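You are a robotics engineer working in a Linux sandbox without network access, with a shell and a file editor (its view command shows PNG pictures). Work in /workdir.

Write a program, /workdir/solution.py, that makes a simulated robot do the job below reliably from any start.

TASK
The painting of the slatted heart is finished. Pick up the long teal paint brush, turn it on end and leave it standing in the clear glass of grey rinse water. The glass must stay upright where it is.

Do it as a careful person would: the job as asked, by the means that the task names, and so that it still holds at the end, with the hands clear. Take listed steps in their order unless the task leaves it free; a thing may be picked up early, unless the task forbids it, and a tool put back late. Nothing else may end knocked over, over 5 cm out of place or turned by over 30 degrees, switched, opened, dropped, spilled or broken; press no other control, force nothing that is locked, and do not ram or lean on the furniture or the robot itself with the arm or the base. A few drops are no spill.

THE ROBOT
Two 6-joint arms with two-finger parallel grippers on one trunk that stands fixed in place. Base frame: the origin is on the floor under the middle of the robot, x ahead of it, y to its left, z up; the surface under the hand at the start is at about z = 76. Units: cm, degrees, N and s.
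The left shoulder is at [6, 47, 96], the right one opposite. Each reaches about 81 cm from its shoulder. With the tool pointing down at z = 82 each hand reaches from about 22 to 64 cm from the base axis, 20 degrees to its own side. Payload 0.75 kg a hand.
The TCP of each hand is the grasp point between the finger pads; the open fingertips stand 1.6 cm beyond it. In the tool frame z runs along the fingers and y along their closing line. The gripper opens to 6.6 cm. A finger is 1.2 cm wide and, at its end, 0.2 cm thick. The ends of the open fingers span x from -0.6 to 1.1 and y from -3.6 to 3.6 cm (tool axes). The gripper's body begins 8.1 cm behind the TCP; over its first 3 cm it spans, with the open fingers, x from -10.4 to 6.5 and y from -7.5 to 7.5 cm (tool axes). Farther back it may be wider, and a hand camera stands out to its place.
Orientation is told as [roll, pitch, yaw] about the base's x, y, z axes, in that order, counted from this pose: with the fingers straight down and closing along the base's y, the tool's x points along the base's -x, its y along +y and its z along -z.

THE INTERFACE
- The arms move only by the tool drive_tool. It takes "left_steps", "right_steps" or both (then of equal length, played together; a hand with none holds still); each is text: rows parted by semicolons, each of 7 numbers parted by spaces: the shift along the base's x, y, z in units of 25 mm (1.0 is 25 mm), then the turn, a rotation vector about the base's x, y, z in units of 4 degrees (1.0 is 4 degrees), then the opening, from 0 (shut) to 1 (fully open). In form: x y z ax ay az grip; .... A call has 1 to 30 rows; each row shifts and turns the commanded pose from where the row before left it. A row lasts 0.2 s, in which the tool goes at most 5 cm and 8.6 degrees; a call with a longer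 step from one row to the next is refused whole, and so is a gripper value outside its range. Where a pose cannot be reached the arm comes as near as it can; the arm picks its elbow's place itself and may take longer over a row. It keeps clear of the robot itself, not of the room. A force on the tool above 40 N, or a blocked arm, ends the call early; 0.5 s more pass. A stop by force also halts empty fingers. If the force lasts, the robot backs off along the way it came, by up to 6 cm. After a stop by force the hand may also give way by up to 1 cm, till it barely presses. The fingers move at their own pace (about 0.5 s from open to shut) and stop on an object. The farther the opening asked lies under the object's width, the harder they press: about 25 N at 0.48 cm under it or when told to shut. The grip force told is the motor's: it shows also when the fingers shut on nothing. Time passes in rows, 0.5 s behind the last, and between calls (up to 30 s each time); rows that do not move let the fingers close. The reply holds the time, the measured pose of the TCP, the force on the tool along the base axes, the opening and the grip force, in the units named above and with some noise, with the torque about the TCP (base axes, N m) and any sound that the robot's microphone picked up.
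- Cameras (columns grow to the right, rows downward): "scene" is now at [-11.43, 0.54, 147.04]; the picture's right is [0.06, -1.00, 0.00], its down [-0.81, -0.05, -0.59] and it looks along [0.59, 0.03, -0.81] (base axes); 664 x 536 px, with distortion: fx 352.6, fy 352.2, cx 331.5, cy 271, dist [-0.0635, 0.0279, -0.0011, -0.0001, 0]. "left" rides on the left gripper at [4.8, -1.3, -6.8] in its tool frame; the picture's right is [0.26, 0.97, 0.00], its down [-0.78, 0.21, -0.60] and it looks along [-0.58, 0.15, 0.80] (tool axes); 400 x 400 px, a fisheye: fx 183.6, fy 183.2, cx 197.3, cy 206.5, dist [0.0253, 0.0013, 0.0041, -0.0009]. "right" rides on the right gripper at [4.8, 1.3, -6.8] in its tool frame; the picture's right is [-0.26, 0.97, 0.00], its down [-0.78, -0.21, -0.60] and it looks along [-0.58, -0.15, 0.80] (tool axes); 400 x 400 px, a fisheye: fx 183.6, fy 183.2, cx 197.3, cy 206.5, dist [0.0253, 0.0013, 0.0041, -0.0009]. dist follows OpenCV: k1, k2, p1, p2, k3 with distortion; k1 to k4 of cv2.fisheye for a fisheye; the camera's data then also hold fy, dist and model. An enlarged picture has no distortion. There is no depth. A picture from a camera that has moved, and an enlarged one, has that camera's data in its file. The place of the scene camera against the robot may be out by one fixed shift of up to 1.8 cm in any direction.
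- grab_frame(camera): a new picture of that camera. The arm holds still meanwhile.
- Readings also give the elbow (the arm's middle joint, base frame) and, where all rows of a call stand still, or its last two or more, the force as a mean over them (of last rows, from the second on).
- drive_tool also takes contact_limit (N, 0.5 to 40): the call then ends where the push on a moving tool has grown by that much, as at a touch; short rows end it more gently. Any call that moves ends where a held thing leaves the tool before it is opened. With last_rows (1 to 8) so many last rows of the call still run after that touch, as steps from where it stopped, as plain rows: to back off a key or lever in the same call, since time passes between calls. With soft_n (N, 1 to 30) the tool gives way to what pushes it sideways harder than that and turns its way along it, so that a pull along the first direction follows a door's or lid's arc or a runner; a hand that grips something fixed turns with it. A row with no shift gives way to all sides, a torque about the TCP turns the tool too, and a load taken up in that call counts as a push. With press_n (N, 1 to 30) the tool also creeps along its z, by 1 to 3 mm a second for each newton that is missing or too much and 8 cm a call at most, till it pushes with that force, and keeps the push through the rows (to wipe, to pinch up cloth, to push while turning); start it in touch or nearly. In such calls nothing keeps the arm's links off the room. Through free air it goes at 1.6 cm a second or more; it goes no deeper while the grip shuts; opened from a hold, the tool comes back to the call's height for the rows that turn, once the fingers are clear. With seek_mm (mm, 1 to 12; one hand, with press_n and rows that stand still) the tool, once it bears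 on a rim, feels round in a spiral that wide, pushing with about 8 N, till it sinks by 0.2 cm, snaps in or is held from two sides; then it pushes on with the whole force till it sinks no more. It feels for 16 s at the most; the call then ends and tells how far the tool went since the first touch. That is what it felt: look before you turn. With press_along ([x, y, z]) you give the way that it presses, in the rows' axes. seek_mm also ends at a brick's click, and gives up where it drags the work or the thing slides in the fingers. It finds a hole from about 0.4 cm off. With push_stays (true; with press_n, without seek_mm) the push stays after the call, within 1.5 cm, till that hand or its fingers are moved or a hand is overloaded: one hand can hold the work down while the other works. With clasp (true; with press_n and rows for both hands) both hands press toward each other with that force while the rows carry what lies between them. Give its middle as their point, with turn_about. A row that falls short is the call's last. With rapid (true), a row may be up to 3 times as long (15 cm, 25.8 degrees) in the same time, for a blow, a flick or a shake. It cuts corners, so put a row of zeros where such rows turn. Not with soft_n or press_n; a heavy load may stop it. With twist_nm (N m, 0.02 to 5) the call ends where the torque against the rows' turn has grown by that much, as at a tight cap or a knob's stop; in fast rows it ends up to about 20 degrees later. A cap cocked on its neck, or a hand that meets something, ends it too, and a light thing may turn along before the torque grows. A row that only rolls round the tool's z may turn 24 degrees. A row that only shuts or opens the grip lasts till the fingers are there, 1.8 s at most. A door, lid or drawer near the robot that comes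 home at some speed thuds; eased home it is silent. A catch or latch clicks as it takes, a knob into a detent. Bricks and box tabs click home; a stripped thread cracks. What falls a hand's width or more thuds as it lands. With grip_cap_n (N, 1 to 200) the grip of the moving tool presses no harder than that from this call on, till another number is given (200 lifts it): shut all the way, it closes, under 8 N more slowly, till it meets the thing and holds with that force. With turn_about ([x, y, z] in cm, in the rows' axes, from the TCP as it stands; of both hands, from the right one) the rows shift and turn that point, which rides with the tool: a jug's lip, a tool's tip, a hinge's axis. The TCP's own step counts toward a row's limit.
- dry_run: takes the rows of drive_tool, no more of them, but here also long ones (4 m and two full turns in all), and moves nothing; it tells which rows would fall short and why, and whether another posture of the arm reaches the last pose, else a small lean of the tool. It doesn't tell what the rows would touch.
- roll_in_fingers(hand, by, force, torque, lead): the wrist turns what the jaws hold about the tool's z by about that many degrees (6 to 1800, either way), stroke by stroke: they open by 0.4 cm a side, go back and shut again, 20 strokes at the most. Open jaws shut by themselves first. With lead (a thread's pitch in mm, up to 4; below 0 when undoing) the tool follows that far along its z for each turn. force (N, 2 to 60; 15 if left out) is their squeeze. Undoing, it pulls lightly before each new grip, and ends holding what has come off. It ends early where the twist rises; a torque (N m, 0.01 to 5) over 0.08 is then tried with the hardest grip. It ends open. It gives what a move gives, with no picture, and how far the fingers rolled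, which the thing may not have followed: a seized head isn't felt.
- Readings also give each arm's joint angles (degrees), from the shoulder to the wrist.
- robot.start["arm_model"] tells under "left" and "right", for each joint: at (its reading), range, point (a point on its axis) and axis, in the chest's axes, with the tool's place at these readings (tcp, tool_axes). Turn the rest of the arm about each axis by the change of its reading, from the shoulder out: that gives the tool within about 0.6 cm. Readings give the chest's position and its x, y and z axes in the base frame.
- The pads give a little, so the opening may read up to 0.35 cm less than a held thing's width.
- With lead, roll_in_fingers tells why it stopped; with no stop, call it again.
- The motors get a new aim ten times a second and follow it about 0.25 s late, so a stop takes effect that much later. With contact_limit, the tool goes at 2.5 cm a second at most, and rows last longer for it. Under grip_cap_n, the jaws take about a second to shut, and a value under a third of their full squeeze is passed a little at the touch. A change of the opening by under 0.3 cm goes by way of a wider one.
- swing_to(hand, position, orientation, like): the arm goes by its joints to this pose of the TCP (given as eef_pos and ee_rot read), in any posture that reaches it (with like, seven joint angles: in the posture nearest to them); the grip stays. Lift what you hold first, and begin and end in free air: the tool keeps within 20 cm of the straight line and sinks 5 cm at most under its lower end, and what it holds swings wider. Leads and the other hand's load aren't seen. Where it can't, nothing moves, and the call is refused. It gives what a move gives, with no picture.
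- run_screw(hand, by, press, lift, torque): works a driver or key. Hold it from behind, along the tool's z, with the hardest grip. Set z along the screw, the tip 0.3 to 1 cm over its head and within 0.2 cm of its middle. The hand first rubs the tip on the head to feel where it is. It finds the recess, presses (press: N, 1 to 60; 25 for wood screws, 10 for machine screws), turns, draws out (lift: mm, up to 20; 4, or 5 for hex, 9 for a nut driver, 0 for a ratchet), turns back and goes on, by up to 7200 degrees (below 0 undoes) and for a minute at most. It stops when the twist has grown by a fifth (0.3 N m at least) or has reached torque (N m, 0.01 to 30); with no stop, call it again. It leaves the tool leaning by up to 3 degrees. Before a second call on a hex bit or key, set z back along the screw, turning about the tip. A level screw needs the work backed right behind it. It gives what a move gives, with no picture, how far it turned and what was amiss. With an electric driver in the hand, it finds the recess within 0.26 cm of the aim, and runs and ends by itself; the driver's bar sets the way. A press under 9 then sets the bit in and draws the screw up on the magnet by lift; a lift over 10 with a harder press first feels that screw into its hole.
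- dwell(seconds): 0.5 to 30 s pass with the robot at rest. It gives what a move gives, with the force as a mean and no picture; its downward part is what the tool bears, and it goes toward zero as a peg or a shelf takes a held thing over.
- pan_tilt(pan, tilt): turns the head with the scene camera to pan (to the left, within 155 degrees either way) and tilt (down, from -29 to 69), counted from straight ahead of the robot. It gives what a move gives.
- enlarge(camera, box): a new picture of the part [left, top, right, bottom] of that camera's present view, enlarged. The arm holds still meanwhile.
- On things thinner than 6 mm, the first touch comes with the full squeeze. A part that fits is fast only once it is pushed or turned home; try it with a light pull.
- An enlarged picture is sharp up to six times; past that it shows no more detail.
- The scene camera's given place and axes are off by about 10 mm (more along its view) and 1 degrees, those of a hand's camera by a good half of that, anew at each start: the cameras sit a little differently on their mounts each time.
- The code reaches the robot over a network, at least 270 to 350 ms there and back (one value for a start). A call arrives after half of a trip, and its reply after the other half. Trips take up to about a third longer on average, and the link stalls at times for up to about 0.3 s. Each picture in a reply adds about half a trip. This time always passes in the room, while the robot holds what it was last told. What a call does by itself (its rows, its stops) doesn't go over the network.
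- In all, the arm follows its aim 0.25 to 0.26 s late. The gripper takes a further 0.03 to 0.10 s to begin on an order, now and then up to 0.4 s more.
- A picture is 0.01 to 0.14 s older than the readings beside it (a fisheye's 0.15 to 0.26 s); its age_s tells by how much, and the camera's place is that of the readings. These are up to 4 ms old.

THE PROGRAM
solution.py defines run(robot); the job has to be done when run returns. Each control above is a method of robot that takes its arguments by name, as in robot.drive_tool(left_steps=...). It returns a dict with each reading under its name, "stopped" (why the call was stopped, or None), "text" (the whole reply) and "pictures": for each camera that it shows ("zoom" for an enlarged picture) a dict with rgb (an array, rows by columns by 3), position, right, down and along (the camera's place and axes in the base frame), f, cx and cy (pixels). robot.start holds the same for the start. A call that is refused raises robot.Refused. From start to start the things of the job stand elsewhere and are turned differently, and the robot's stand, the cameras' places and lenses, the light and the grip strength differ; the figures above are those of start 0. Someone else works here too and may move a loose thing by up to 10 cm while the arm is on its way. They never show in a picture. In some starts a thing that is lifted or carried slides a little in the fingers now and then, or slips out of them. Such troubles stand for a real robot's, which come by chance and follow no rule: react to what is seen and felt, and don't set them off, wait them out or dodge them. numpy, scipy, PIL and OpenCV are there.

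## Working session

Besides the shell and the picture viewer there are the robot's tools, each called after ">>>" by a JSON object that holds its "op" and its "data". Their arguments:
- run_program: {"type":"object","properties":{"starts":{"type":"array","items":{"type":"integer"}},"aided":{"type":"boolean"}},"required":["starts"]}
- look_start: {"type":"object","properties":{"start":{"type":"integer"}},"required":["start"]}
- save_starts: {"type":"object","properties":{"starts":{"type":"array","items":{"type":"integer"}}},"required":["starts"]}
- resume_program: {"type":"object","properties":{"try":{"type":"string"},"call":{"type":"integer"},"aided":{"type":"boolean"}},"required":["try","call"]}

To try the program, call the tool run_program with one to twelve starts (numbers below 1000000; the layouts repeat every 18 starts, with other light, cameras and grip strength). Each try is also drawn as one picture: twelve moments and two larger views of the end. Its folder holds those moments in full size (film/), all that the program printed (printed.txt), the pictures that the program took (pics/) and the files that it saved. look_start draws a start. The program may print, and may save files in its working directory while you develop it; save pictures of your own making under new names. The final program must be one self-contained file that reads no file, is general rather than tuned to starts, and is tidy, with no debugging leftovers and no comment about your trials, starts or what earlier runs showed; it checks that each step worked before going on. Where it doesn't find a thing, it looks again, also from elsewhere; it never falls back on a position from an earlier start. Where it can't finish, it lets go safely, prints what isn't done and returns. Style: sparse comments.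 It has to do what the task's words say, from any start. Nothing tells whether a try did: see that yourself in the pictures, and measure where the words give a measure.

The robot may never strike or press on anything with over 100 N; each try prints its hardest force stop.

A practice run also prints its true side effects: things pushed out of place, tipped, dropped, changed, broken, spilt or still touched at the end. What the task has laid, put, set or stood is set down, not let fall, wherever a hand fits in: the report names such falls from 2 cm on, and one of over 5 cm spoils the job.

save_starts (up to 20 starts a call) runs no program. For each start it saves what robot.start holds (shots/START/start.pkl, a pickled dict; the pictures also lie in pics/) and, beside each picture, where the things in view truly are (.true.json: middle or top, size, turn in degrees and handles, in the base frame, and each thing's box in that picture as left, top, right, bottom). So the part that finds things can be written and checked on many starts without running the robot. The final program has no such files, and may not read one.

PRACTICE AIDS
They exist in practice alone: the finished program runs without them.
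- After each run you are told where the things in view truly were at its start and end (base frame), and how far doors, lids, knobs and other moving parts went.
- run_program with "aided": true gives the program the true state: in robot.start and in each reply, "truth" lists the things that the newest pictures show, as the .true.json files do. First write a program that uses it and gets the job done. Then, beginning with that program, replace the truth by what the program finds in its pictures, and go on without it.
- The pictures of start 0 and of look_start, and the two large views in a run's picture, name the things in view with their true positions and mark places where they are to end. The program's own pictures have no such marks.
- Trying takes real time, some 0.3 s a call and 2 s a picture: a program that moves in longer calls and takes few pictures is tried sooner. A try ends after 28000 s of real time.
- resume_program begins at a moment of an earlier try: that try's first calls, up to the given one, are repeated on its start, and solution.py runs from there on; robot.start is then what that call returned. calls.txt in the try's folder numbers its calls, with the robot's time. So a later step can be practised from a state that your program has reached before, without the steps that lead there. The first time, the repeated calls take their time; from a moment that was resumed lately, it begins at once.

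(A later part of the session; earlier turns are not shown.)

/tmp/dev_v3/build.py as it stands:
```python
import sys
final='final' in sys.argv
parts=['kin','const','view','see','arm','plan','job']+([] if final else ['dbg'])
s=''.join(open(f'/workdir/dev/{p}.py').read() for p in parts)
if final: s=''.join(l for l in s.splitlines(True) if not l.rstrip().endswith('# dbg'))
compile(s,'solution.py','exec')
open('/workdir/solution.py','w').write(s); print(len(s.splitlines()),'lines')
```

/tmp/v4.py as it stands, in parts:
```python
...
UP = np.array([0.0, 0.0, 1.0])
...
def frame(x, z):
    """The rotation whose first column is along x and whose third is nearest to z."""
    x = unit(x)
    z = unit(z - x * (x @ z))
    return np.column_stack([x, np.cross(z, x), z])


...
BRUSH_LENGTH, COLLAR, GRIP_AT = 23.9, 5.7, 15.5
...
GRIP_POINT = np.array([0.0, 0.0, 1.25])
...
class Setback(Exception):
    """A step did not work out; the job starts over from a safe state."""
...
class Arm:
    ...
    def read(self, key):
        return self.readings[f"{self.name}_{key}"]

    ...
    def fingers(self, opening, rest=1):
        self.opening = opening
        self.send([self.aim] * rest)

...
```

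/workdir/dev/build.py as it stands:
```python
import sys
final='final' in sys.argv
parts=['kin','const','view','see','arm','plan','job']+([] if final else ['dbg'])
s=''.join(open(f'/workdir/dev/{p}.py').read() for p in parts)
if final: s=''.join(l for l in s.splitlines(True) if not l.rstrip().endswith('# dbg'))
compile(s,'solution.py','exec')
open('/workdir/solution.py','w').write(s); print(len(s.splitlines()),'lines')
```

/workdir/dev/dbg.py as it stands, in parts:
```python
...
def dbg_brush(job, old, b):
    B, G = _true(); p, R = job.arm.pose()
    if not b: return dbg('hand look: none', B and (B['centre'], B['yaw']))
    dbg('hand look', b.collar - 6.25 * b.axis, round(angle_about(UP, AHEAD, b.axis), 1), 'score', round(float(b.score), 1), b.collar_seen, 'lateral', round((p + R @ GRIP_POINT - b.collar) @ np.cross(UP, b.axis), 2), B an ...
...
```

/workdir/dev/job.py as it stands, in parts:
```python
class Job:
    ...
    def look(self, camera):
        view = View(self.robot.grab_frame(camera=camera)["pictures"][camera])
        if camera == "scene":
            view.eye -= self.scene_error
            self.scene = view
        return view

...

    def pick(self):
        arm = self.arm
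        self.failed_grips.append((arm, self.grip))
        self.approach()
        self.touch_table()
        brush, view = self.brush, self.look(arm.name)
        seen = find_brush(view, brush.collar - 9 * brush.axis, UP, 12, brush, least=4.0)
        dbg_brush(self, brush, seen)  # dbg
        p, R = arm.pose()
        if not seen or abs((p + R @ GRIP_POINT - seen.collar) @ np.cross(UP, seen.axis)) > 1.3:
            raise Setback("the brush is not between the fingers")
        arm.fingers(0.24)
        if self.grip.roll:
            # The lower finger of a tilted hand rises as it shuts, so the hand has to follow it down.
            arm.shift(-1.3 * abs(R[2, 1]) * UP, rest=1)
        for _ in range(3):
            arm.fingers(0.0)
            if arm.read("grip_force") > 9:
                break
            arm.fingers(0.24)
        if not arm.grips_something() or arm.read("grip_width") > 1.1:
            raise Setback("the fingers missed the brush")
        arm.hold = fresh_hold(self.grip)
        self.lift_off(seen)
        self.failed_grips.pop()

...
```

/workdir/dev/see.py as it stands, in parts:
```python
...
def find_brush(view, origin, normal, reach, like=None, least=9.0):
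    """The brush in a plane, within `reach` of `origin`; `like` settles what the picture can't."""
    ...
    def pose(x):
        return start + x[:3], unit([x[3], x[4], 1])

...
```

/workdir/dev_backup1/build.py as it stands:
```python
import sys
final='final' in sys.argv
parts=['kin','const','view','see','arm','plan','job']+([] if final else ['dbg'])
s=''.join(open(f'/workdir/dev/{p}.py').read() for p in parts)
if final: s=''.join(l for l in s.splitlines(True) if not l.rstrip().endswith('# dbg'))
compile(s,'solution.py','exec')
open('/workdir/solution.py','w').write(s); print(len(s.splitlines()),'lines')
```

```bash
cd /workdir && cat > /tmp/al.py <<'E'
import glob,re,numpy as np
num=r"\s*(-?[\d.]+)"
rows=[]
for f in sorted(glob.glob('/workdir/runs/0[2-4]*/log.txt')):
    L=open(f).read().splitlines(); looks=[]; grip=None
    for i,l in enumerate(L):
        m=re.search(r"plan \('(\w+)', Grip\(pitch=(-?\d+), roll=(-?\d+), length=([\d.]+)",l)
        if m: grip=tuple(map(float,m.groups()[1:])); looks=[]
        m=re.search(r"hand look \["+num*3+r"\s*\]"+num+" score"+num+r" (\w+) lateral"+num+r"(.*)",l)
        if m:
            g=m.groups(); t=re.findall(r"-?[\d.]+",g[7]); looks.append((np.array(g[:2],float),float(g[3]),float(g[4]),g[5],float(g[6]),np.array(t[:2],float) if t else None))
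            if len(looks)==3 and grip:
                a,b=looks[1:]; u=np.array([np.cos(np.radians(a[1])),np.sin(np.radians(a[1]))])
                true=None if a[5] is None or b[5] is None else round(float(np.linalg.norm(a[5]-b[5])),1)
                rows.append((round(float((b[0]-a[0])@u),1),grip,a[3],b[3],b[2],b[4],true,f[14:30]))
ok=[r for r in rows if abs(r[5])<=1.3]
print(len(ok),np.percentile([r[0] for r in ok],[0,1,5,25,50,75,95,99,100]))
for r in sorted(ok,key=lambda r:-abs(r[0]))[:22]: print(r)
E
python3 /tmp/al.py
```

```text
163 [-1.9   -1.276 -1.1   -0.4    0.     0.7    1.8    2.404  7.2  ]
(7.2, (0.0, 0.0, 15.5), 'True', 'False', 9.4, 1.1, 7.4, '047_start5/log.t')
(2.9, (0.0, -7.0, 13.0), 'True', 'False', 13.8, -0.42, 0.0, '028_start53/log.')
(2.1, (0.0, 0.0, 15.5), 'True', 'False', 15.0, 0.48, 0.0, '027_start21/log.')
(2.1, (0.0, 0.0, 15.5), 'True', 'False', 14.9, 0.24, 0.0, '048_start13/log.')
(2.0, (0.0, 0.0, 15.5), 'True', 'False', 15.2, 0.61, 0.0, '025_start0/log.t')
(2.0, (0.0, 0.0, 15.5), 'True', 'False', 15.0, 0.33, 0.0, '025_start13/log.')
(2.0, (0.0, 0.0, 15.5), 'True', 'False', 14.9, 0.28, 0.0, '047_start13/log.')
(2.0, (0.0, 0.0, 15.5), 'True', 'False', 15.2, 0.62, 0.0, '047_start13/log.')
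(-1.9, (-12.0, -13.0, 6.7), 'True', 'True', 13.4, -0.2, 0.1, '048_start11/log.')
(1.8, (0.0, 0.0, 15.5), 'True', 'False', 15.1, 0.53, 0.0, '028_start31/log.')
(1.8, (36.0, -7.0, 20.0), 'True', 'True', 14.2, 0.21, 0.0, '039_start140/log')
(1.6, (0.0, 0.0, 15.5), 'True', 'False', 15.5, 0.44, 0.0, '031_start3/log.t')
(1.6, (0.0, 0.0, 15.5), 'True', 'False', 15.3, -0.05, 0.0, '048_start13/log.')
(1.5, (0.0, 0.0, 15.5), 'True', 'False', 15.5, 0.37, 0.0, '030_start3/log.t')
(1.5, (0.0, 0.0, 15.5), 'True', 'False', 15.3, 0.43, 0.0, '030_start3/log.t')
(1.5, (0.0, 0.0, 15.5), 'True', 'False', 15.4, 0.6, 0.0, '031_start3/log.t')
(-1.4, (0.0, 0.0, 15.5), 'False', 'True', 15.8, 0.02, 0.0, '024_start15/log.')
(1.3, (0.0, 0.0, 15.5), 'True', 'False', 15.5, -0.19, 0.0, '025_start17/log.')
(-1.2, (0.0, 0.0, 15.5), 'True', 'False', 16.3, -0.1, 0.0, '024_start7/log.t')
(1.2, (0.0, 0.0, 15.5), 'True', 'False', 15.7, -0.31, 0.0, '025_start17/log.')
(1.2, (0.0, 0.0, 15.5), 'True', 'False', 15.9, 0.12, 0.0, '025_start17/log.')
(1.2, (0.0, 0.0, 15.5), 'True', 'False', 15.8, -0.2, 0.0, '025_start17/log.')
```

```bash
cd /workdir && python3 - <<'E'
p='dev/job.py'; s=open(p).read()
old=s[s.index("        brush, view = self.brush, self.look(arm.name)\n"):s.index("        arm.fingers(0.24)\n        if self.grip.roll:")]
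new='''        seen = self.look_between_fingers()
'''
s=s.replace(old,new)
s=s.replace('''    def pick(self):
''','''    def look_between_fingers(self):
        """The brush, if it still lies so that the fingers will shut on the part that was meant."""
        brush, view = self.brush, self.look(self.arm.name)
        seen = find_brush(view, brush.collar - 9 * brush.axis, UP, 12, brush, least=4.0)
        dbg_brush(self, brush, seen)  # dbg
        if seen:
            p, R = self.arm.pose()
            miss = seen.collar - (self.grip.length - COLLAR) * seen.axis - p - R @ GRIP_POINT
            along, across = np.abs(miss @ frame(seen.axis, UP))[:2]
            dbg('  along', round(miss @ seen.axis, 1), 'across', round(across, 1))  # dbg
            if across < 1.3 and along < 2.5 + 0.5 * len(self.failed_grips):
                return seen
        raise Setback("the brush is not between the fingers as it should be")

    def pick(self):
''')
open(p,'w').write(s)
E
sed -n '/def look_between_fingers/,/def lift_off/p' dev/job.py; python3 dev/build.py
```

```text
    def look_between_fingers(self):
        """The brush, if it still lies so that the fingers will shut on the part that was meant."""
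        brush, view = self.brush, self.look(self.arm.name)
        seen = find_brush(view, brush.collar - 9 * brush.axis, UP, 12, brush, least=4.0)
        dbg_brush(self, brush, seen)  # dbg
        if seen:
            p, R = self.arm.pose()
            miss = seen.collar - (self.grip.length - COLLAR) * seen.axis - p - R @ GRIP_POINT
            along, across = np.abs(miss @ frame(seen.axis, UP))[:2]
            dbg('  along', round(miss @ seen.axis, 1), 'across', round(across, 1))  # dbg
            if across < 1.3 and along < 2.5 + 0.5 * len(self.failed_grips):
                return seen
        raise Setback("the brush is not between the fingers as it should be")

    def pick(self):
        arm = self.arm
        self.failed_grips.append((arm, self.grip))
        self.approach()
        self.touch_table()
        seen = self.look_between_fingers()
        arm.fingers(0.24)
        if self.grip.roll:
            # The lower finger of a tilted hand rises as it shuts, so the hand has to follow it down.
            arm.shift(-1.3 * abs(R[2, 1]) * UP, rest=1)
        for _ in range(3):
            arm.fingers(0.0)
            if arm.read("grip_force") > 9:
                break
            arm.fingers(0.24)
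        if not arm.grips_something() or arm.read("grip_width") > 1.1:
            raise Setback("the fingers missed the brush")
        arm.hold = fresh_hold(self.grip)
        self.lift_off(seen)
        self.failed_grips.pop()

    def lift_off(self, brush):
1350 lines
```

>>> {"op": "run_program", "data": {"starts": [810010,5,53,21,13,140], "aided": true}}

```text
start 810010: the program ran to its end; ended at 128 s after 78 calls; force stops 0; side effects: none; picture: runs/051_start810010/film.png
truly, at the start (base frame, cm): teal flat brush middle [46.2, -10.1, 76.4], turned 101.0 degrees; rinse glass middle [33.9, 7.8, 80.6], turned 82.0 degrees; fine brush middle [64.9, 14.1, 76.4], turned -2.0 degrees; pine plaque middle [63.0, 27.0, 76.6], turned -90.0 degrees; wide brush middle [66.0, 9.6, 76.5], turned 2.0 degrees
truly, at the end (base frame, cm): teal flat brush middle [37.8, 6.2, 86.7], turned 162.0 degrees; rinse glass middle [33.9, 7.8, 80.6], turned 82.0 degrees; wide brush middle [66.0, 9.6, 76.5], turned 2.0 degrees; small wooden heart middle [57.9, 41.0, 76.3], turned -80.0 degrees; fine brush middle [64.9, 14.1, 76.4], turned -2.0 degrees
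Setback: the brush is not between the fingers as it should be
The brush stands in the glass.

start 5: the program ran to its end; ended at 86 s after 55 calls; force stops 0; side effects: none; picture: runs/051_start5/film.png
truly, at the start (base frame, cm): teal flat brush middle [33.8, -11.1, 76.4], turned -26.0 degrees; rinse glass middle [37.3, 8.2, 80.6], turned -134.0 degrees
truly, at the end (base frame, cm): teal flat brush middle [41.6, 7.9, 86.8], turned -179.0 degrees; rinse glass middle [37.3, 8.2, 80.6], turned -134.0 degrees; small wooden heart middle [57.9, 31.0, 76.3], turned -80.0 degrees; wooden star middle [64.3, 37.6, 76.3], turned -70.0 degrees; fine brush middle [64.9, 4.0, 76.4], turned -2.0 degrees; wide brush middle [66.0, -0.4, 76.5], turned 2.0 degrees; pine plaque middle [63.0, 17.0, 76.6], turned -90.0 degrees; wooden tag middle [71.0, 32.0, 76.3], turned -102.0 degrees
The brush stands in the glass.

start 53: the program ran to its end; ended at 159 s after 93 calls; force stops 0; side effects: none; picture: runs/051_start53/film.png
truly, at the start (base frame, cm): teal flat brush middle [31.7, -13.2, 76.4], turned 70.0 degrees; rinse glass middle [35.5, 29.5, 80.6], turned 82.0 degrees; slatted wooden heart middle [67.9, -16.8, 76.4], turned 154.0 degrees
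truly, at the end (base frame, cm): teal flat brush middle [40.0, 30.6, 87.3], turned -166.0 degrees; rinse glass middle [35.5, 29.5, 80.6], turned 82.0 degrees; small wooden heart middle [52.9, 46.0, 76.3], turned -80.0 degrees; pine plaque middle [58.0, 32.0, 76.6], turned -90.0 degrees; wooden star middle [59.3, 52.6, 76.3], turned -70.0 degrees; fine brush middle [59.9, 19.1, 76.4], turned -2.0 degrees; wide brush middle [61.0, 14.6, 76.5], turned 2.0 degrees; wooden tag middle [66.0, 47.0, 76.3], turned -102.0 degrees
[4 8s] plan ('right', Grip(pitch=0, roll=0, length=15.5), np.False_) 5.3
Setback: the brush has to be laid down and gripped anew
The brush stands in the glass.

start 21: the program ran to its end; ended at 91 s after 61 calls; force stops 0; side effects: none; picture: runs/051_start21/film.png
truly, at the start (base frame, cm): teal flat brush middle [37.0, -18.8, 76.4], turned -116.0 degrees; rinse glass middle [40.3, 10.6, 80.6], turned 13.0 degrees; pine plaque middle [58.0, 22.0, 76.6], turned -90.0 degrees; fine brush middle [59.9, 9.0, 76.4], turned -2.0 degrees; small wooden heart middle [52.9, 36.0, 76.3], turned -80.0 degrees; wide brush middle [61.0, 4.6, 76.5], turned 2.0 degrees
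truly, at the end (base frame, cm): teal flat brush middle [44.4, 11.6, 86.7], turned -171.0 degrees; rinse glass middle [40.3, 10.6, 80.6], turned 13.0 degrees; small wooden heart middle [52.9, 36.0, 76.3], turned -80.0 degrees; pine plaque middle [58.0, 22.0, 76.6], turned -90.0 degrees; wooden star middle [59.3, 42.6, 76.3], turned -70.0 degrees; wide brush middle [61.0, 4.6, 76.5], turned 2.0 degrees; fine brush middle [59.9, 9.0, 76.4], turned -2.0 degrees; wooden tag middle [66.0, 37.0, 76.3], turned -102.0 degrees; sanding block middle [70.0, 20.0, 77.4], turned -85.0 degrees; white paint lid middle [73.4, -10.3, 76.6], turned -90.0 degrees
The brush stands in the glass.

start 13: the program ran to its end; ended at 141 s after 85 calls; force stops 0; side effects: none; picture: runs/051_start13/film.png
truly, at the start (base frame, cm): teal flat brush middle [33.9, -21.0, 76.4], turned 36.0 degrees; rinse glass middle [37.8, 8.9, 80.6], turned -8.0 degrees; fine brush middle [64.9, 14.0, 76.4], turned -2.0 degrees; pine plaque middle [63.0, 27.0, 76.6], turned -90.0 degrees; wide brush middle [66.0, 9.6, 76.5], turned 2.0 degrees
truly, at the end (base frame, cm): teal flat brush middle [42.4, 8.0, 87.3], turned 168.0 degrees; rinse glass middle [37.8, 8.9, 80.6], turned -8.0 degrees; small wooden heart middle [57.9, 41.0, 76.3], turned -80.0 degrees; pine plaque middle [63.0, 27.0, 76.6], turned -90.0 degrees; wide brush middle [66.0, 9.6, 76.5], turned 2.0 degrees; fine brush middle [64.9, 14.0, 76.4], turned -2.0 degrees
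Setback: right arm: stopped in row 9 (right hand): the held thing left the tool; the commanded pose is now the measured one
The brush stands in the glass.

start 140: the program crashed; ended at 35 s after 21 calls; force stops 0; side effects: none; picture: runs/051_start140/film.png
truly, at the start (base frame, cm): teal flat brush middle [52.0, -8.9, 76.4], turned -91.0 degrees; rinse glass middle [43.2, 2.2, 80.6], turned -178.0 degrees
truly, at the end (base frame, cm): teal flat brush middle [52.0, -8.9, 76.4], turned -91.0 degrees; rinse glass middle [43.2, 2.2, 80.6], turned -178.0 degrees; fine brush middle [69.9, 9.0, 76.4], turned -2.0 degrees; wide brush middle [71.0, 4.6, 76.5], turned 2.0 degrees; pine plaque middle [68.0, 22.0, 76.6], turned -90.0 degrees; white paint lid middle [83.4, -10.3, 76.6], turned -90.0 degrees; slatted wooden heart middle [77.9, -26.8, 76.4], turned 154.0 degrees; red paint lid middle [88.4, -6.9, 76.6], turned -90.0 degrees; sanding block middle [80.0, 20.0, 77.4], turned -85.0 degrees; red paint jar middle [92.0, 3.0, 79.7], turned -70.0 degrees; paint-stained paper middle [78.7, -36.3, 76.0]; small wooden heart middle [62.9, 36.0, 76.3], turned -80.0 degrees
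[4 8s] plan ('right', Grip(pitch=-12, roll=7, length=15.5), np.True_) 4.1
Traceback (most recent call last):
  File "solution.py", line 1243, in run
    job.attempt()
    ~~~~~~~~~~~^^
  File "solution.py", line 1229, in attempt
    self.pick()
    ~~~~~~~~~^^
  File "solution.py", line 965, in pick
    arm.shift(-1.3 * abs(R[2, 1]) * UP, rest=1)
                         ^
NameError: name 'R' is not defined
```

```bash
cd /workdir && sed -i 's/arm.shift(-1.3 \* abs(R\[2, 1\]) \* UP, rest=1)/arm.shift(-1.3 * abs(arm.pose()[1][2, 1]) * UP, rest=1)/' dev/job.py && cat >> dev/build.py <<'E'
import symtable,builtins
top=symtable.symtable(s,'solution.py','exec'); known={x.get_name() for x in top.get_symbols() if x.is_assigned() or x.is_imported() or x.is_namespace()}|set(dir(builtins))
used=set()
def walk(t):
    for x in t.get_symbols():
        if x.is_global() and x.is_referenced():
            used.add(x.get_name())
            if x.get_name() not in known: print('UNDEFINED',t.get_name(),x.get_name())
        if t.get_type()=='function' and x.is_local() and not x.is_referenced() and not x.is_parameter() and x.get_name()!='_' and not any(c.lookup(x.get_name()).is_free() for c in t.get_children() if x.get_name() in c.get_identifiers()): print('unused local',t.get_name(),x.get_name())
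    for c in t.get_children(): walk(c)
walk(top)
if final: print('unused globals',known-set(dir(builtins))-used)
E
python3 dev/build.py final; grep -h "along" runs/051_*/log.txt; python3 dev/build.py
```

```text
1228 lines
unused local travel start
unused local travel room
unused local travel bow
unused globals {'run'}
[18 31s]   along 2.0 across 0.3
[42 76s]   along 2.1 across 0.5
[20 33s]   along 0.0 across 0.3
[19 27s]   along 1.9 across 0.4
[17 28s]   along 0.5 across 0.2
[17 30s]   along 0.1 across 0.1
[53 96s]   along 2.6 across 0.2
[17 26s]   along 7.1 across 0.1
[35 57s]   along 0.2 across 0.5
1350 lines
unused local travel start
unused local travel room
unused local travel bow
unused local travel p
unused local dbg_brush G
unused local _forced B
```

>>> {"op": "run_program", "data": {"starts": [140,14,32,0,1,16,34,12], "aided": true}}

```text
start 140: the program ran to its end; ended at 97 s after 58 calls; force stops 0; side effects: none; picture: runs/052_start140/film.png
truly, at the start (base frame, cm): teal flat brush middle [52.0, -8.9, 76.4], turned -91.0 degrees; rinse glass middle [43.2, 2.2, 80.6], turned -178.0 degrees
truly, at the end (base frame, cm): teal flat brush middle [45.2, -1.8, 87.1], turned 123.0 degrees; rinse glass middle [43.2, 2.2, 80.6], turned -178.0 degrees; small wooden heart middle [62.9, 36.0, 76.3], turned -80.0 degrees; pine plaque middle [68.0, 22.0, 76.6], turned -90.0 degrees; fine brush middle [69.9, 9.0, 76.4], turned -2.0 degrees; wide brush middle [71.0, 4.6, 76.5], turned 2.0 degrees; wooden tag middle [76.0, 37.0, 76.3], turned -102.0 degrees; sanding block middle [80.0, 20.0, 77.4], turned -85.0 degrees
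[4 8s] plan ('right', Grip(pitch=-12, roll=7, length=15.5), np.True_) 4.1
The brush stands in the glass.

start 14: the program ran to its end; ended at 122 s after 72 calls; force stops 0; side effects: none; picture: runs/052_start14/film.png
truly, at the start (base frame, cm): teal flat brush middle [52.0, -8.8, 76.4], turned -91.0 degrees; rinse glass middle [43.2, 2.2, 80.6], turned -178.0 degrees
truly, at the end (base frame, cm): teal flat brush middle [47.0, 4.2, 86.7], turned -154.0 degrees; rinse glass middle [43.2, 2.2, 80.6], turned -178.0 degrees; small wooden heart middle [62.9, 36.0, 76.3], turned -80.0 degrees; pine plaque middle [68.0, 22.0, 76.6], turned -90.0 degrees; wide brush middle [71.0, 4.6, 76.5], turned 2.0 degrees; fine brush middle [69.9, 9.1, 76.4], turned -2.0 degrees; wooden star middle [69.3, 42.6, 76.3], turned -70.0 degrees; white paint lid middle [83.4, -10.3, 76.6], turned -90.0 degrees; slatted wooden heart middle [77.9, -26.8, 76.4], turned 154.0 degrees; wooden tag middle [76.0, 37.0, 76.3], turned -102.0 degrees
[4 8s] plan ('right', Grip(pitch=-12, roll=0, length=15.5), np.True_) 3.4
Setback: the brush is not between the fingers as it should be
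The brush stands in the glass.

start 32: the program ran to its end; ended at 96 s after 53 calls; force stops 0; side effects: none; picture: runs/052_start32/film.png
truly, at the start (base frame, cm): teal flat brush middle [52.0, -8.8, 76.4], turned -91.0 degrees; rinse glass middle [43.2, 2.2, 80.6], turned -178.0 degrees
truly, at the end (base frame, cm): teal flat brush middle [45.9, -1.1, 86.8], turned 136.0 degrees; rinse glass middle [43.2, 2.2, 80.6], turned -178.0 degrees; pine plaque middle [68.0, 22.0, 76.6], turned -90.0 degrees; small wooden heart middle [62.9, 36.0, 76.3], turned -80.0 degrees; fine brush middle [69.9, 9.1, 76.4], turned -2.0 degrees; wooden star middle [69.3, 42.6, 76.3], turned -70.0 degrees; wide brush middle [71.0, 4.6, 76.5], turned 2.0 degrees; sanding block middle [80.0, 20.0, 77.4], turned -85.0 degrees
[4 8s] plan ('right', Grip(pitch=-12, roll=7, length=15.5), np.True_) 4.6
The brush stands in the glass.

start 0: the program ran to its end; ended at 122 s after 71 calls; force stops 0; side effects: none; picture: runs/052_start0/film.png
truly, at the start (base frame, cm): teal flat brush middle [50.6, -24.2, 76.4], turned 92.0 degrees; rinse glass middle [45.7, 16.6, 80.6], turned -152.0 degrees
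truly, at the end (base frame, cm): teal flat brush middle [46.9, 12.5, 86.8], turned 112.0 degrees; rinse glass middle [45.7, 16.6, 80.6], turned -152.0 degrees; small wooden heart middle [62.9, 36.0, 76.3], turned -80.0 degrees; wooden star middle [69.3, 42.6, 76.3], turned -70.0 degrees; fine brush middle [69.9, 9.1, 76.4], turned -2.0 degrees; wide brush middle [71.0, 4.6, 76.5], turned 2.0 degrees; pine plaque middle [68.0, 22.0, 76.6], turned -90.0 degrees; wooden tag middle [76.0, 37.0, 76.3], turned -102.0 degrees
[4 7s] plan ('right', Grip(pitch=12, roll=0, length=15.5), np.True_) 2.9
Setback: the brush is not where it was
[14 31s] plan ('right', Grip(pitch=12, roll=0, length=15.5), np.True_) 3.4
The brush stands in the glass.

start 1: the program ran to its end; ended at 137 s after 82 calls; force stops 0; side effects: none; picture: runs/052_start1/film.png
truly, at the start (base frame, cm): teal flat brush middle [38.0, -10.4, 76.4], turned 139.0 degrees; rinse glass middle [41.2, 13.2, 80.6], turned -104.0 degrees
truly, at the end (base frame, cm): teal flat brush middle [45.6, 11.7, 87.3], turned 162.0 degrees; rinse glass middle [41.2, 13.2, 80.6], turned -104.0 degrees; small wooden heart middle [62.9, 36.0, 76.3], turned -80.0 degrees; fine brush middle [69.9, 9.1, 76.4], turned -2.0 degrees; wide brush middle [71.0, 4.6, 76.5], turned 2.0 degrees; pine plaque middle [68.0, 22.0, 76.6], turned -90.0 degrees; wooden star middle [69.3, 42.6, 76.3], turned -70.0 degrees
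Setback: right arm: stopped in row 2 (right hand): the held thing left the tool; the commanded pose is now the measured one
The brush stands in the glass.

start 16: the program ran to its end; ended at 119 s after 72 calls; force stops 0; side effects: none; picture: runs/052_start16/film.png
truly, at the start (base frame, cm): teal flat brush middle [36.4, -12.9, 76.4], turned 130.0 degrees; rinse glass middle [23.4, 10.2, 80.6], turned -84.0 degrees; pine plaque middle [58.0, 22.0, 76.6], turned -90.0 degrees; fine brush middle [59.9, 9.0, 76.4], turned -2.0 degrees; wide brush middle [61.0, 4.6, 76.5], turned 2.0 degrees; small wooden heart middle [52.9, 36.0, 76.3], turned -80.0 degrees
truly, at the end (base frame, cm): teal flat brush middle [27.4, 12.4, 87.3], turned -151.0 degrees; rinse glass middle [23.4, 10.2, 80.6], turned -84.0 degrees; fine brush middle [59.9, 9.0, 76.4], turned -2.0 degrees; wide brush middle [61.0, 4.6, 76.5], turned 2.0 degrees; pine plaque middle [58.0, 22.0, 76.6], turned -90.0 degrees
Setback: the brush is not between the fingers as it should be
The brush stands in the glass.

start 34: the program ran to its end; ended at 88 s after 57 calls; force stops 0; side effects: none; picture: runs/052_start34/film.png
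truly, at the start (base frame, cm): teal flat brush middle [36.4, -12.8, 76.4], turned 130.0 degrees; rinse glass middle [23.4, 10.2, 80.6], turned -84.0 degrees; wide brush middle [61.0, 4.6, 76.5], turned 2.0 degrees; fine brush middle [59.9, 9.1, 76.4], turned -2.0 degrees
truly, at the end (base frame, cm): teal flat brush middle [27.2, 12.8, 87.3], turned -148.0 degrees; rinse glass middle [23.4, 10.2, 80.6], turned -84.0 degrees; fine brush middle [59.9, 9.1, 76.4], turned -2.0 degrees; wide brush middle [61.0, 4.6, 76.5], turned 2.0 degrees; pine plaque middle [58.0, 22.0, 76.6], turned -90.0 degrees
The brush stands in the glass.

start 12: the program ran to its end; ended at 97 s after 60 calls; force stops 0; side effects: none; picture: runs/052_start12/film.png
truly, at the start (base frame, cm): teal flat brush middle [44.1, -11.5, 76.4], turned 90.0 degrees; rinse glass middle [41.7, 11.1, 80.6], turned -150.0 degrees; pine plaque middle [58.0, 22.0, 76.6], turned -90.0 degrees; small wooden heart middle [52.9, 36.0, 76.3], turned -80.0 degrees; fine brush middle [59.9, 9.0, 76.4], turned -2.0 degrees
truly, at the end (base frame, cm): teal flat brush middle [46.0, 9.4, 87.3], turned 160.0 degrees; rinse glass middle [41.7, 11.1, 80.6], turned -150.0 degrees; small wooden heart middle [52.9, 36.0, 76.3], turned -80.0 degrees; pine plaque middle [58.0, 22.0, 76.6], turned -90.0 degrees; wooden star middle [59.3, 42.6, 76.3], turned -70.0 degrees; wide brush middle [61.0, 4.6, 76.5], turned 2.0 degrees; fine brush middle [59.9, 9.0, 76.4], turned -2.0 degrees; wooden tag middle [66.0, 37.0, 76.3], turned -102.0 degrees; sanding block middle [70.0, 20.0, 77.4], turned -85.0 degrees; white paint lid middle [73.4, -10.3, 76.6], turned -90.0 degrees
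The brush stands in the glass.
```

```bash
cd /workdir && for s in 14 16; do grep -E "hand look|along|touch|survey" runs/052_start$s/log.txt | cut -c1-170; echo; done; grep -h "along" runs/052_*/log.txt | awk '{print $4,$6}' | tr '\n' ';'; grep -h "touch" runs/05[12]_*/log.txt | awk '{print $3,$4}' | tr '\n' ';'; sed -n '/def travel(self, goal/,$p' dev/arm.py
```

```text
[4 8s] survey brush [ 50.69 -10.4   76.4 ] -91 16.6 glass [41.82  0.58 85.1 ] depth 45.2 ([52.0, -8.8, 76.4], -91.0) [43.2, 2.2, 80.6]
[6 16s] hand look [51.85 -9.5  76.4 ] -89.7 score 19.2 True lateral -1.6 ([52.0, -8.8, 76.4], -91.0)
[8 20s] hand look [52.17 -9.8  76.4 ] -89.9 score 16.8 False lateral -0.46 ([52.0, -8.8, 76.4], -91.0)
[15 29s] touch 0.17
[17 31s] hand look [ 47.04 -12.51  76.4 ] -103.0 score 7.4 False lateral 3.69 ([46.4, -13.7, 76.4], -103.0)
[17 31s]   along 3.6 across 3.7
[22 43s] survey brush [ 46.52 -14.37  76.4 ] -103 17.6 glass [43.24  1.19 85.1 ] depth 46.2 ([46.4, -13.7, 76.4], -103.0) [43.2, 2.2, 80.6]
[24 49s] hand look [ 46.21 -14.5   76.4 ] -101.8 score 21.0 True lateral 0.08 ([46.4, -13.7, 76.4], -103.0)
[27 54s] hand look [ 46.49 -14.55  76.4 ] -102.0 score 18.3 True lateral -0.39 ([46.4, -13.7, 76.4], -103.0)
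[33 62s] touch 0.08
[35 63s] hand look [ 46.69 -14.58  76.4 ] -101.9 score 16.6 False lateral -0.15 ([46.4, -13.7, 76.4], -103.0)
[35 63s]   along 0.1 across 0.1

[4 8s] survey brush [ 37.4  -12.26  76.4 ] 130 20.4 glass [23.91 10.79 85.1 ] depth 38.7 ([36.4, -12.9, 76.4], 130.0) [23.4, 10.2, 80.6]
[6 12s] hand look [ 36.18 -12.68  76.4 ] 128.9 score 21.0 True lateral -0.53 ([36.4, -12.9, 76.4], 130.0)
[9 16s] hand look [ 36.07 -12.76  76.4 ] 128.9 score 18.4 True lateral -0.32 ([36.4, -12.9, 76.4], 130.0)
[15 25s] touch -0.03
[17 26s] hand look [ 28.55 -13.54  76.4 ] 138.4 score 8.9 False lateral -4.75 ([28.1, -12.5, 76.4], 138.0)
[17 26s]   along 5.1 across 4.7
[22 36s] survey brush [ 27.84 -12.53  76.4 ] 138 20.1 glass [22.55 10.27 85.1 ] depth 38.7 ([28.1, -12.5, 76.4], 138.0) [23.4, 10.2, 80.6]
[24 41s] hand look [ 28.06 -12.55  76.4 ] 136.7 score 20.1 True lateral 0.69 ([28.1, -12.5, 76.4], 138.0)
[27 45s] hand look [ 27.94 -12.63  76.4 ] 136.8 score 17.5 True lateral -0.15 ([28.1, -12.5, 76.4], 138.0)
[33 54s] touch -0.02
[35 55s] hand look [ 27.99 -12.79  76.4 ] 136.8 score 16.8 False lateral 0.04 ([28.1, -12.5, 76.4], 138.0)
[35 55s]   along -0.1 across 0.0

-0.4 0.7;0.6 0.1;0.4 0.2;-0.8 0.3;3.6 3.7;0.1 0.1;0.2 0.2;5.1 4.7;-0.1 0.0;-0.2 0.0;-1.2 0.0;touch 0.03;touch 0.02;touch 0.05;touch -0.1;touch -0.03;touch -0.02;touch -0.08;touch -0.3;touch 0.34;touch 0.59;touch 0.39;touch 0.05;touch 0.0;touch 0.11;touch 0.17;touch 0.08;touch 0.07;touch -0.03;touch -0.02;touch 0.02;touch -0.04;    def travel(self, goal, glass, obstacles, depth):
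        """Go to a posture: the wrist by its joints, the tool on a line that bows up if it needs room."""
        first, _, start = self.chain.nearest(*self.aim, self.joints())
        last = self.chain.forward(goal)[0]
        # A load is carried over the table, well in from its edge.
        inward = np.clip(depth - (first[0] + last[0]) / 2, 0, 8) if self.hold else 0

        def room(q):
            balls = self.bulk(q)
            return min(clearance(balls, glass), gap_between(balls, obstacles) + 2, 5.0)

        best, most = None, -np.inf
        for rise in (0, 5, 10, 16, 24):
            if most < 5 - 0.02 * rise:
                bow = rise * UP + inward * AHEAD
                route = [self.chain.nearest(first + t * (last - first) + np.sin(np.pi * t) * bow,
                                            None, start + t * (goal - start), min(start[2], goal[2]))
                         for t in np.linspace(0.1, 1, 10)]
                merit = np.mean([room(q) for _, _, q in route]) - 0.02 * rise
                if merit > most:
                    best, most = route, merit
                    chosen = rise  # dbg
        dbg('travel', self.name, 'rise', chosen, 'room', [round(float(room(q)), 1) for p, _, q in best[1::2]], [p.round().astype(int).tolist() for p, _, q in best[1::2]], goal)  # dbg
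        self.drive([pose[:2] for pose in best], speed=2.5)
```

```bash
cd /workdir && python3 dev/build.py final && md5sum solution.py && cp solution.py /tmp/v5.py && grep -c dbg solution.py
```

```text
1228 lines
unused local travel start
unused local travel room
unused local travel bow
unused globals {'run'}
f8c503be2d9831d77bba1745e6f005f0  solution.py
0
```

>>> {"op": "run_program", "data": {"starts": [810012,810013,810014,810015,810016,810017,810018,810019,810020,810021,810022,810023]}}

```text
start 810012: the program ran to its end; ended at 100 s after 62 calls; force stops 0; side effects: none; picture: runs/053_start810012/film.png
truly, at the start (base frame, cm): teal flat brush middle [44.1, -11.5, 76.4], turned 90.0 degrees; rinse glass middle [41.7, 11.1, 80.6], turned -150.0 degrees; pine plaque middle [58.0, 22.0, 76.6], turned -90.0 degrees; fine brush middle [59.9, 9.1, 76.4], turned -2.0 degrees; small wooden heart middle [52.9, 36.0, 76.3], turned -80.0 degrees; wide brush middle [61.0, 4.6, 76.5], turned 2.0 degrees
truly, at the end (base frame, cm): teal flat brush middle [46.0, 9.4, 87.2], turned 160.0 degrees; rinse glass middle [41.7, 11.1, 80.6], turned -150.0 degrees; small wooden heart middle [52.9, 36.0, 76.3], turned -80.0 degrees; pine plaque middle [58.0, 22.0, 76.6], turned -90.0 degrees; wooden star middle [59.3, 42.6, 76.3], turned -70.0 degrees; fine brush middle [59.9, 9.1, 76.4], turned -2.0 degrees; wide brush middle [61.0, 4.6, 76.5], turned 2.0 degrees; wooden tag middle [66.0, 37.0, 76.3], turned -102.0 degrees; sanding block middle [70.0, 20.0, 77.4], turned -85.0 degrees; white paint lid middle [73.4, -10.3, 76.6], turned -90.0 degrees
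The brush stands in the glass.

start 810013: the program ran to its end; ended at 144 s after 81 calls; force stops 0; side effects: none; picture: runs/053_start810013/film.png
truly, at the start (base frame, cm): teal flat brush middle [34.0, -21.0, 76.4], turned 36.0 degrees; rinse glass middle [37.8, 8.9, 80.6], turned -8.0 degrees; slatted wooden heart middle [72.9, -21.8, 76.4], turned 154.0 degrees; paint-stained paper middle [73.7, -31.3, 76.0]
truly, at the end (base frame, cm): teal flat brush middle [42.2, 7.7, 87.3], turned 166.0 degrees; rinse glass middle [37.8, 8.9, 80.6], turned -8.0 degrees; small wooden heart middle [57.9, 41.0, 76.3], turned -80.0 degrees; pine plaque middle [63.0, 27.0, 76.6], turned -90.0 degrees; wide brush middle [66.0, 9.6, 76.5], turned 2.0 degrees; fine brush middle [64.9, 14.1, 76.4], turned -2.0 degrees
Setback: right arm: stopped in row 1 (right hand): the held thing left the tool; the commanded pose is now the measured one
The brush stands in the glass.

start 810014: the program ran to its end; ended at 103 s after 61 calls; force stops 0; side effects: none; picture: runs/053_start810014/film.png
truly, at the start (base frame, cm): teal flat brush middle [52.0, -8.9, 76.4], turned -91.0 degrees; rinse glass middle [43.2, 2.2, 80.6], turned -178.0 degrees
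truly, at the end (base frame, cm): teal flat brush middle [45.0, -1.6, 86.8], turned 118.0 degrees; rinse glass middle [43.2, 2.2, 80.6], turned -178.0 degrees; pine plaque middle [68.0, 22.0, 76.6], turned -90.0 degrees; small wooden heart middle [62.9, 36.0, 76.3], turned -80.0 degrees; fine brush middle [69.9, 9.0, 76.4], turned -2.0 degrees; wooden star middle [69.3, 42.6, 76.3], turned -70.0 degrees; wide brush middle [71.0, 4.6, 76.5], turned 2.0 degrees; sanding block middle [80.0, 20.0, 77.4], turned -85.0 degrees; wooden tag middle [76.0, 37.0, 76.3], turned -102.0 degrees
The brush stands in the glass.

start 810015: the program ran to its end; ended at 95 s after 59 calls; force stops 0; side effects: none; picture: runs/053_start810015/film.png
truly, at the start (base frame, cm): teal flat brush middle [37.0, -10.8, 76.4], turned 99.0 degrees; rinse glass middle [43.6, 11.1, 80.6], turned -21.0 degrees
truly, at the end (base frame, cm): teal flat brush middle [48.0, 9.5, 87.3], turned 163.0 degrees; rinse glass middle [43.6, 11.1, 80.6], turned -21.0 degrees; small wooden heart middle [57.9, 41.0, 76.3], turned -80.0 degrees; pine plaque middle [63.0, 27.0, 76.6], turned -90.0 degrees; wide brush middle [66.0, 9.6, 76.5], turned 2.0 degrees; fine brush middle [64.9, 14.1, 76.4], turned -2.0 degrees; wooden star middle [64.3, 47.6, 76.3], turned -70.0 degrees; wooden tag middle [71.0, 42.0, 76.3], turned -102.0 degrees; sanding block middle [75.0, 25.0, 77.4], turned -85.0 degrees; white paint lid middle [78.4, -5.3, 76.6], turned -90.0 degrees
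The brush stands in the glass.

start 810016: the program ran to its end; ended at 119 s after 73 calls; force stops 0; side effects: none; picture: runs/053_start810016/film.png
truly, at the start (base frame, cm): teal flat brush middle [36.4, -12.8, 76.4], turned 130.0 degrees; rinse glass middle [23.4, 10.2, 80.6], turned -84.0 degrees; pine plaque middle [58.0, 22.0, 76.6], turned -90.0 degrees; fine brush middle [59.9, 9.1, 76.4], turned -2.0 degrees; small wooden heart middle [52.9, 36.0, 76.3], turned -80.0 degrees; wide brush middle [61.0, 4.6, 76.5], turned 2.0 degrees
truly, at the end (base frame, cm): teal flat brush middle [27.4, 11.7, 86.7], turned -155.0 degrees; rinse glass middle [23.4, 10.2, 80.6], turned -84.0 degrees; fine brush middle [59.9, 9.1, 76.4], turned -2.0 degrees; wide brush middle [61.0, 4.6, 76.5], turned 2.0 degrees; pine plaque middle [58.0, 22.0, 76.6], turned -90.0 degrees
Setback: the brush is not between the fingers as it should be
The brush stands in the glass.

start 810017: the program ran to its end; ended at 197 s after 110 calls; force stops 0; side effects: none; picture: runs/053_start810017/film.png
truly, at the start (base frame, cm): teal flat brush middle [31.7, -13.2, 76.4], turned 70.0 degrees; rinse glass middle [35.5, 29.5, 80.6], turned 82.0 degrees; pine plaque middle [58.0, 32.0, 76.6], turned -90.0 degrees; small wooden heart middle [52.9, 46.0, 76.3], turned -80.0 degrees; fine brush middle [59.9, 19.0, 76.4], turned -2.0 degrees; wide brush middle [61.0, 14.6, 76.5], turned 2.0 degrees; slatted wooden heart middle [67.9, -16.8, 76.4], turned 154.0 degrees
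truly, at the end (base frame, cm): teal flat brush middle [39.6, 31.7, 87.3], turned -156.0 degrees; rinse glass middle [35.5, 29.5, 80.6], turned 82.0 degrees; small wooden heart middle [52.9, 46.0, 76.3], turned -80.0 degrees; wooden star middle [59.3, 52.6, 76.3], turned -70.0 degrees; pine plaque middle [58.0, 32.0, 76.6], turned -90.0 degrees; fine brush middle [59.9, 19.0, 76.4], turned -2.0 degrees; wide brush middle [61.0, 14.6, 76.5], turned 2.0 degrees; wooden tag middle [66.0, 47.0, 76.3], turned -102.0 degrees
Setback: the brush is not between the fingers as it should be
Setback: the brush has to be laid down and gripped anew
The brush stands in the glass.

start 810018: the program ran to its end; ended at 138 s after 79 calls; force stops 0; side effects: none; picture: runs/053_start810018/film.png
truly, at the start (base frame, cm): teal flat brush middle [50.6, -24.2, 76.4], turned 92.0 degrees; rinse glass middle [45.7, 16.6, 80.6], turned -152.0 degrees
truly, at the end (base frame, cm): teal flat brush middle [49.6, 14.8, 86.7], turned 155.0 degrees; rinse glass middle [45.7, 16.6, 80.6], turned -152.0 degrees; small wooden heart middle [62.9, 36.0, 76.3], turned -80.0 degrees; fine brush middle [69.9, 9.1, 76.4], turned -2.0 degrees; wide brush middle [71.0, 4.6, 76.5], turned 2.0 degrees; wooden star middle [69.3, 42.6, 76.3], turned -70.0 degrees; pine plaque middle [68.0, 22.0, 76.6], turned -90.0 degrees; wooden tag middle [76.0, 37.0, 76.3], turned -102.0 degrees
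Setback: the brush is not between the fingers as it should be
The brush stands in the glass.

start 810019: the program ran to its end; ended at 92 s after 53 calls; force stops 0; side effects: none; picture: runs/053_start810019/film.png
truly, at the start (base frame, cm): teal flat brush middle [38.0, -10.4, 76.4], turned 139.0 degrees; rinse glass middle [41.2, 13.2, 80.6], turned -104.0 degrees
truly, at the end (base frame, cm): teal flat brush middle [45.7, 12.1, 87.3], turned 167.0 degrees; rinse glass middle [41.2, 13.2, 80.6], turned -104.0 degrees; small wooden heart middle [62.9, 36.0, 76.3], turned -80.0 degrees; fine brush middle [69.9, 9.0, 76.4], turned -2.0 degrees; pine plaque middle [68.0, 22.0, 76.6], turned -90.0 degrees; wide brush middle [71.0, 4.6, 76.5], turned 2.0 degrees; wooden star middle [69.3, 42.6, 76.3], turned -70.0 degrees
The brush stands in the glass.

start 810020: the program ran to its end; ended at 94 s after 55 calls; force stops 0; side effects: none; picture: runs/053_start810020/film.png
truly, at the start (base frame, cm): teal flat brush middle [42.7, -15.9, 76.4], turned 4.0 degrees; rinse glass middle [40.0, 12.7, 80.6], turned 31.0 degrees
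truly, at the end (base frame, cm): teal flat brush middle [44.5, 11.4, 87.3], turned 168.0 degrees; rinse glass middle [40.0, 12.7, 80.6], turned 31.0 degrees; small wooden heart middle [62.9, 46.0, 76.3], turned -80.0 degrees; pine plaque middle [68.0, 32.0, 76.6], turned -90.0 degrees; fine brush middle [69.9, 19.1, 76.4], turned -2.0 degrees
The brush stands in the glass.

start 810021: the program ran to its end; ended at 92 s after 59 calls; force stops 0; side effects: none; picture: runs/053_start810021/film.png
truly, at the start (base frame, cm): teal flat brush middle [37.0, -18.7, 76.4], turned -116.0 degrees; rinse glass middle [40.3, 10.6, 80.6], turned 13.0 degrees; fine brush middle [59.9, 9.1, 76.4], turned -2.0 degrees; pine plaque middle [58.0, 22.0, 76.6], turned -90.0 degrees; wide brush middle [61.0, 4.6, 76.5], turned 2.0 degrees; slatted wooden heart middle [67.9, -26.8, 76.4], turned 154.0 degrees; small wooden heart middle [52.9, 36.0, 76.3], turned -80.0 degrees
truly, at the end (base frame, cm): teal flat brush middle [44.5, 10.4, 86.7], turned 178.0 degrees; rinse glass middle [40.3, 10.6, 80.6], turned 13.0 degrees; small wooden heart middle [52.9, 36.0, 76.3], turned -80.0 degrees; pine plaque middle [58.0, 22.0, 76.6], turned -90.0 degrees; wooden star middle [59.3, 42.6, 76.3], turned -70.0 degrees; fine brush middle [59.9, 9.1, 76.4], turned -2.0 degrees; wide brush middle [61.0, 4.6, 76.5], turned 2.0 degrees; wooden tag middle [66.0, 37.0, 76.3], turned -102.0 degrees; sanding block middle [70.0, 20.0, 77.4], turned -85.0 degrees
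The brush stands in the glass.

start 810022: the program ran to its end; ended at 90 s after 57 calls; force stops 0; side effects: none; picture: runs/053_start810022/film.png
truly, at the start (base frame, cm): teal flat brush middle [32.5, -10.7, 76.4], turned -75.0 degrees; rinse glass middle [32.6, 19.9, 80.6], turned -139.0 degrees; small wooden heart middle [52.9, 36.0, 76.3], turned -80.0 degrees; pine plaque middle [58.0, 22.0, 76.6], turned -90.0 degrees; fine brush middle [59.9, 9.1, 76.4], turned -2.0 degrees
truly, at the end (base frame, cm): teal flat brush middle [36.8, 19.3, 86.8], turned 177.0 degrees; rinse glass middle [32.6, 19.9, 80.6], turned -139.0 degrees; fine brush middle [59.9, 9.1, 76.4], turned -2.0 degrees; pine plaque middle [58.0, 22.0, 76.6], turned -90.0 degrees; wide brush middle [61.0, 4.6, 76.5], turned 2.0 degrees; small wooden heart middle [52.9, 36.0, 76.3], turned -80.0 degrees
The brush stands in the glass.

start 810023: the program ran to its end; ended at 131 s after 73 calls; force stops 0; side effects: none; picture: runs/053_start810023/film.png
truly, at the start (base frame, cm): teal flat brush middle [33.8, -11.1, 76.4], turned -26.0 degrees; rinse glass middle [37.3, 8.2, 80.6], turned -134.0 degrees; pine plaque middle [63.0, 17.0, 76.6], turned -90.0 degrees; fine brush middle [64.9, 4.1, 76.4], turned -2.0 degrees; small wooden heart middle [57.9, 31.0, 76.3], turned -80.0 degrees; wide brush middle [66.0, -0.4, 76.5], turned 2.0 degrees
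truly, at the end (base frame, cm): teal flat brush middle [41.3, 9.6, 86.7], turned -164.0 degrees; rinse glass middle [37.3, 8.2, 80.6], turned -134.0 degrees; small wooden heart middle [57.9, 31.0, 76.3], turned -80.0 degrees; fine brush middle [64.9, 4.1, 76.4], turned -2.0 degrees; wide brush middle [66.0, -0.4, 76.5], turned 2.0 degrees; pine plaque middle [63.0, 17.0, 76.6], turned -90.0 degrees; wooden star middle [64.3, 37.6, 76.3], turned -70.0 degrees
Setback: the brush is not between the fingers as it should be
The brush stands in the glass.
```

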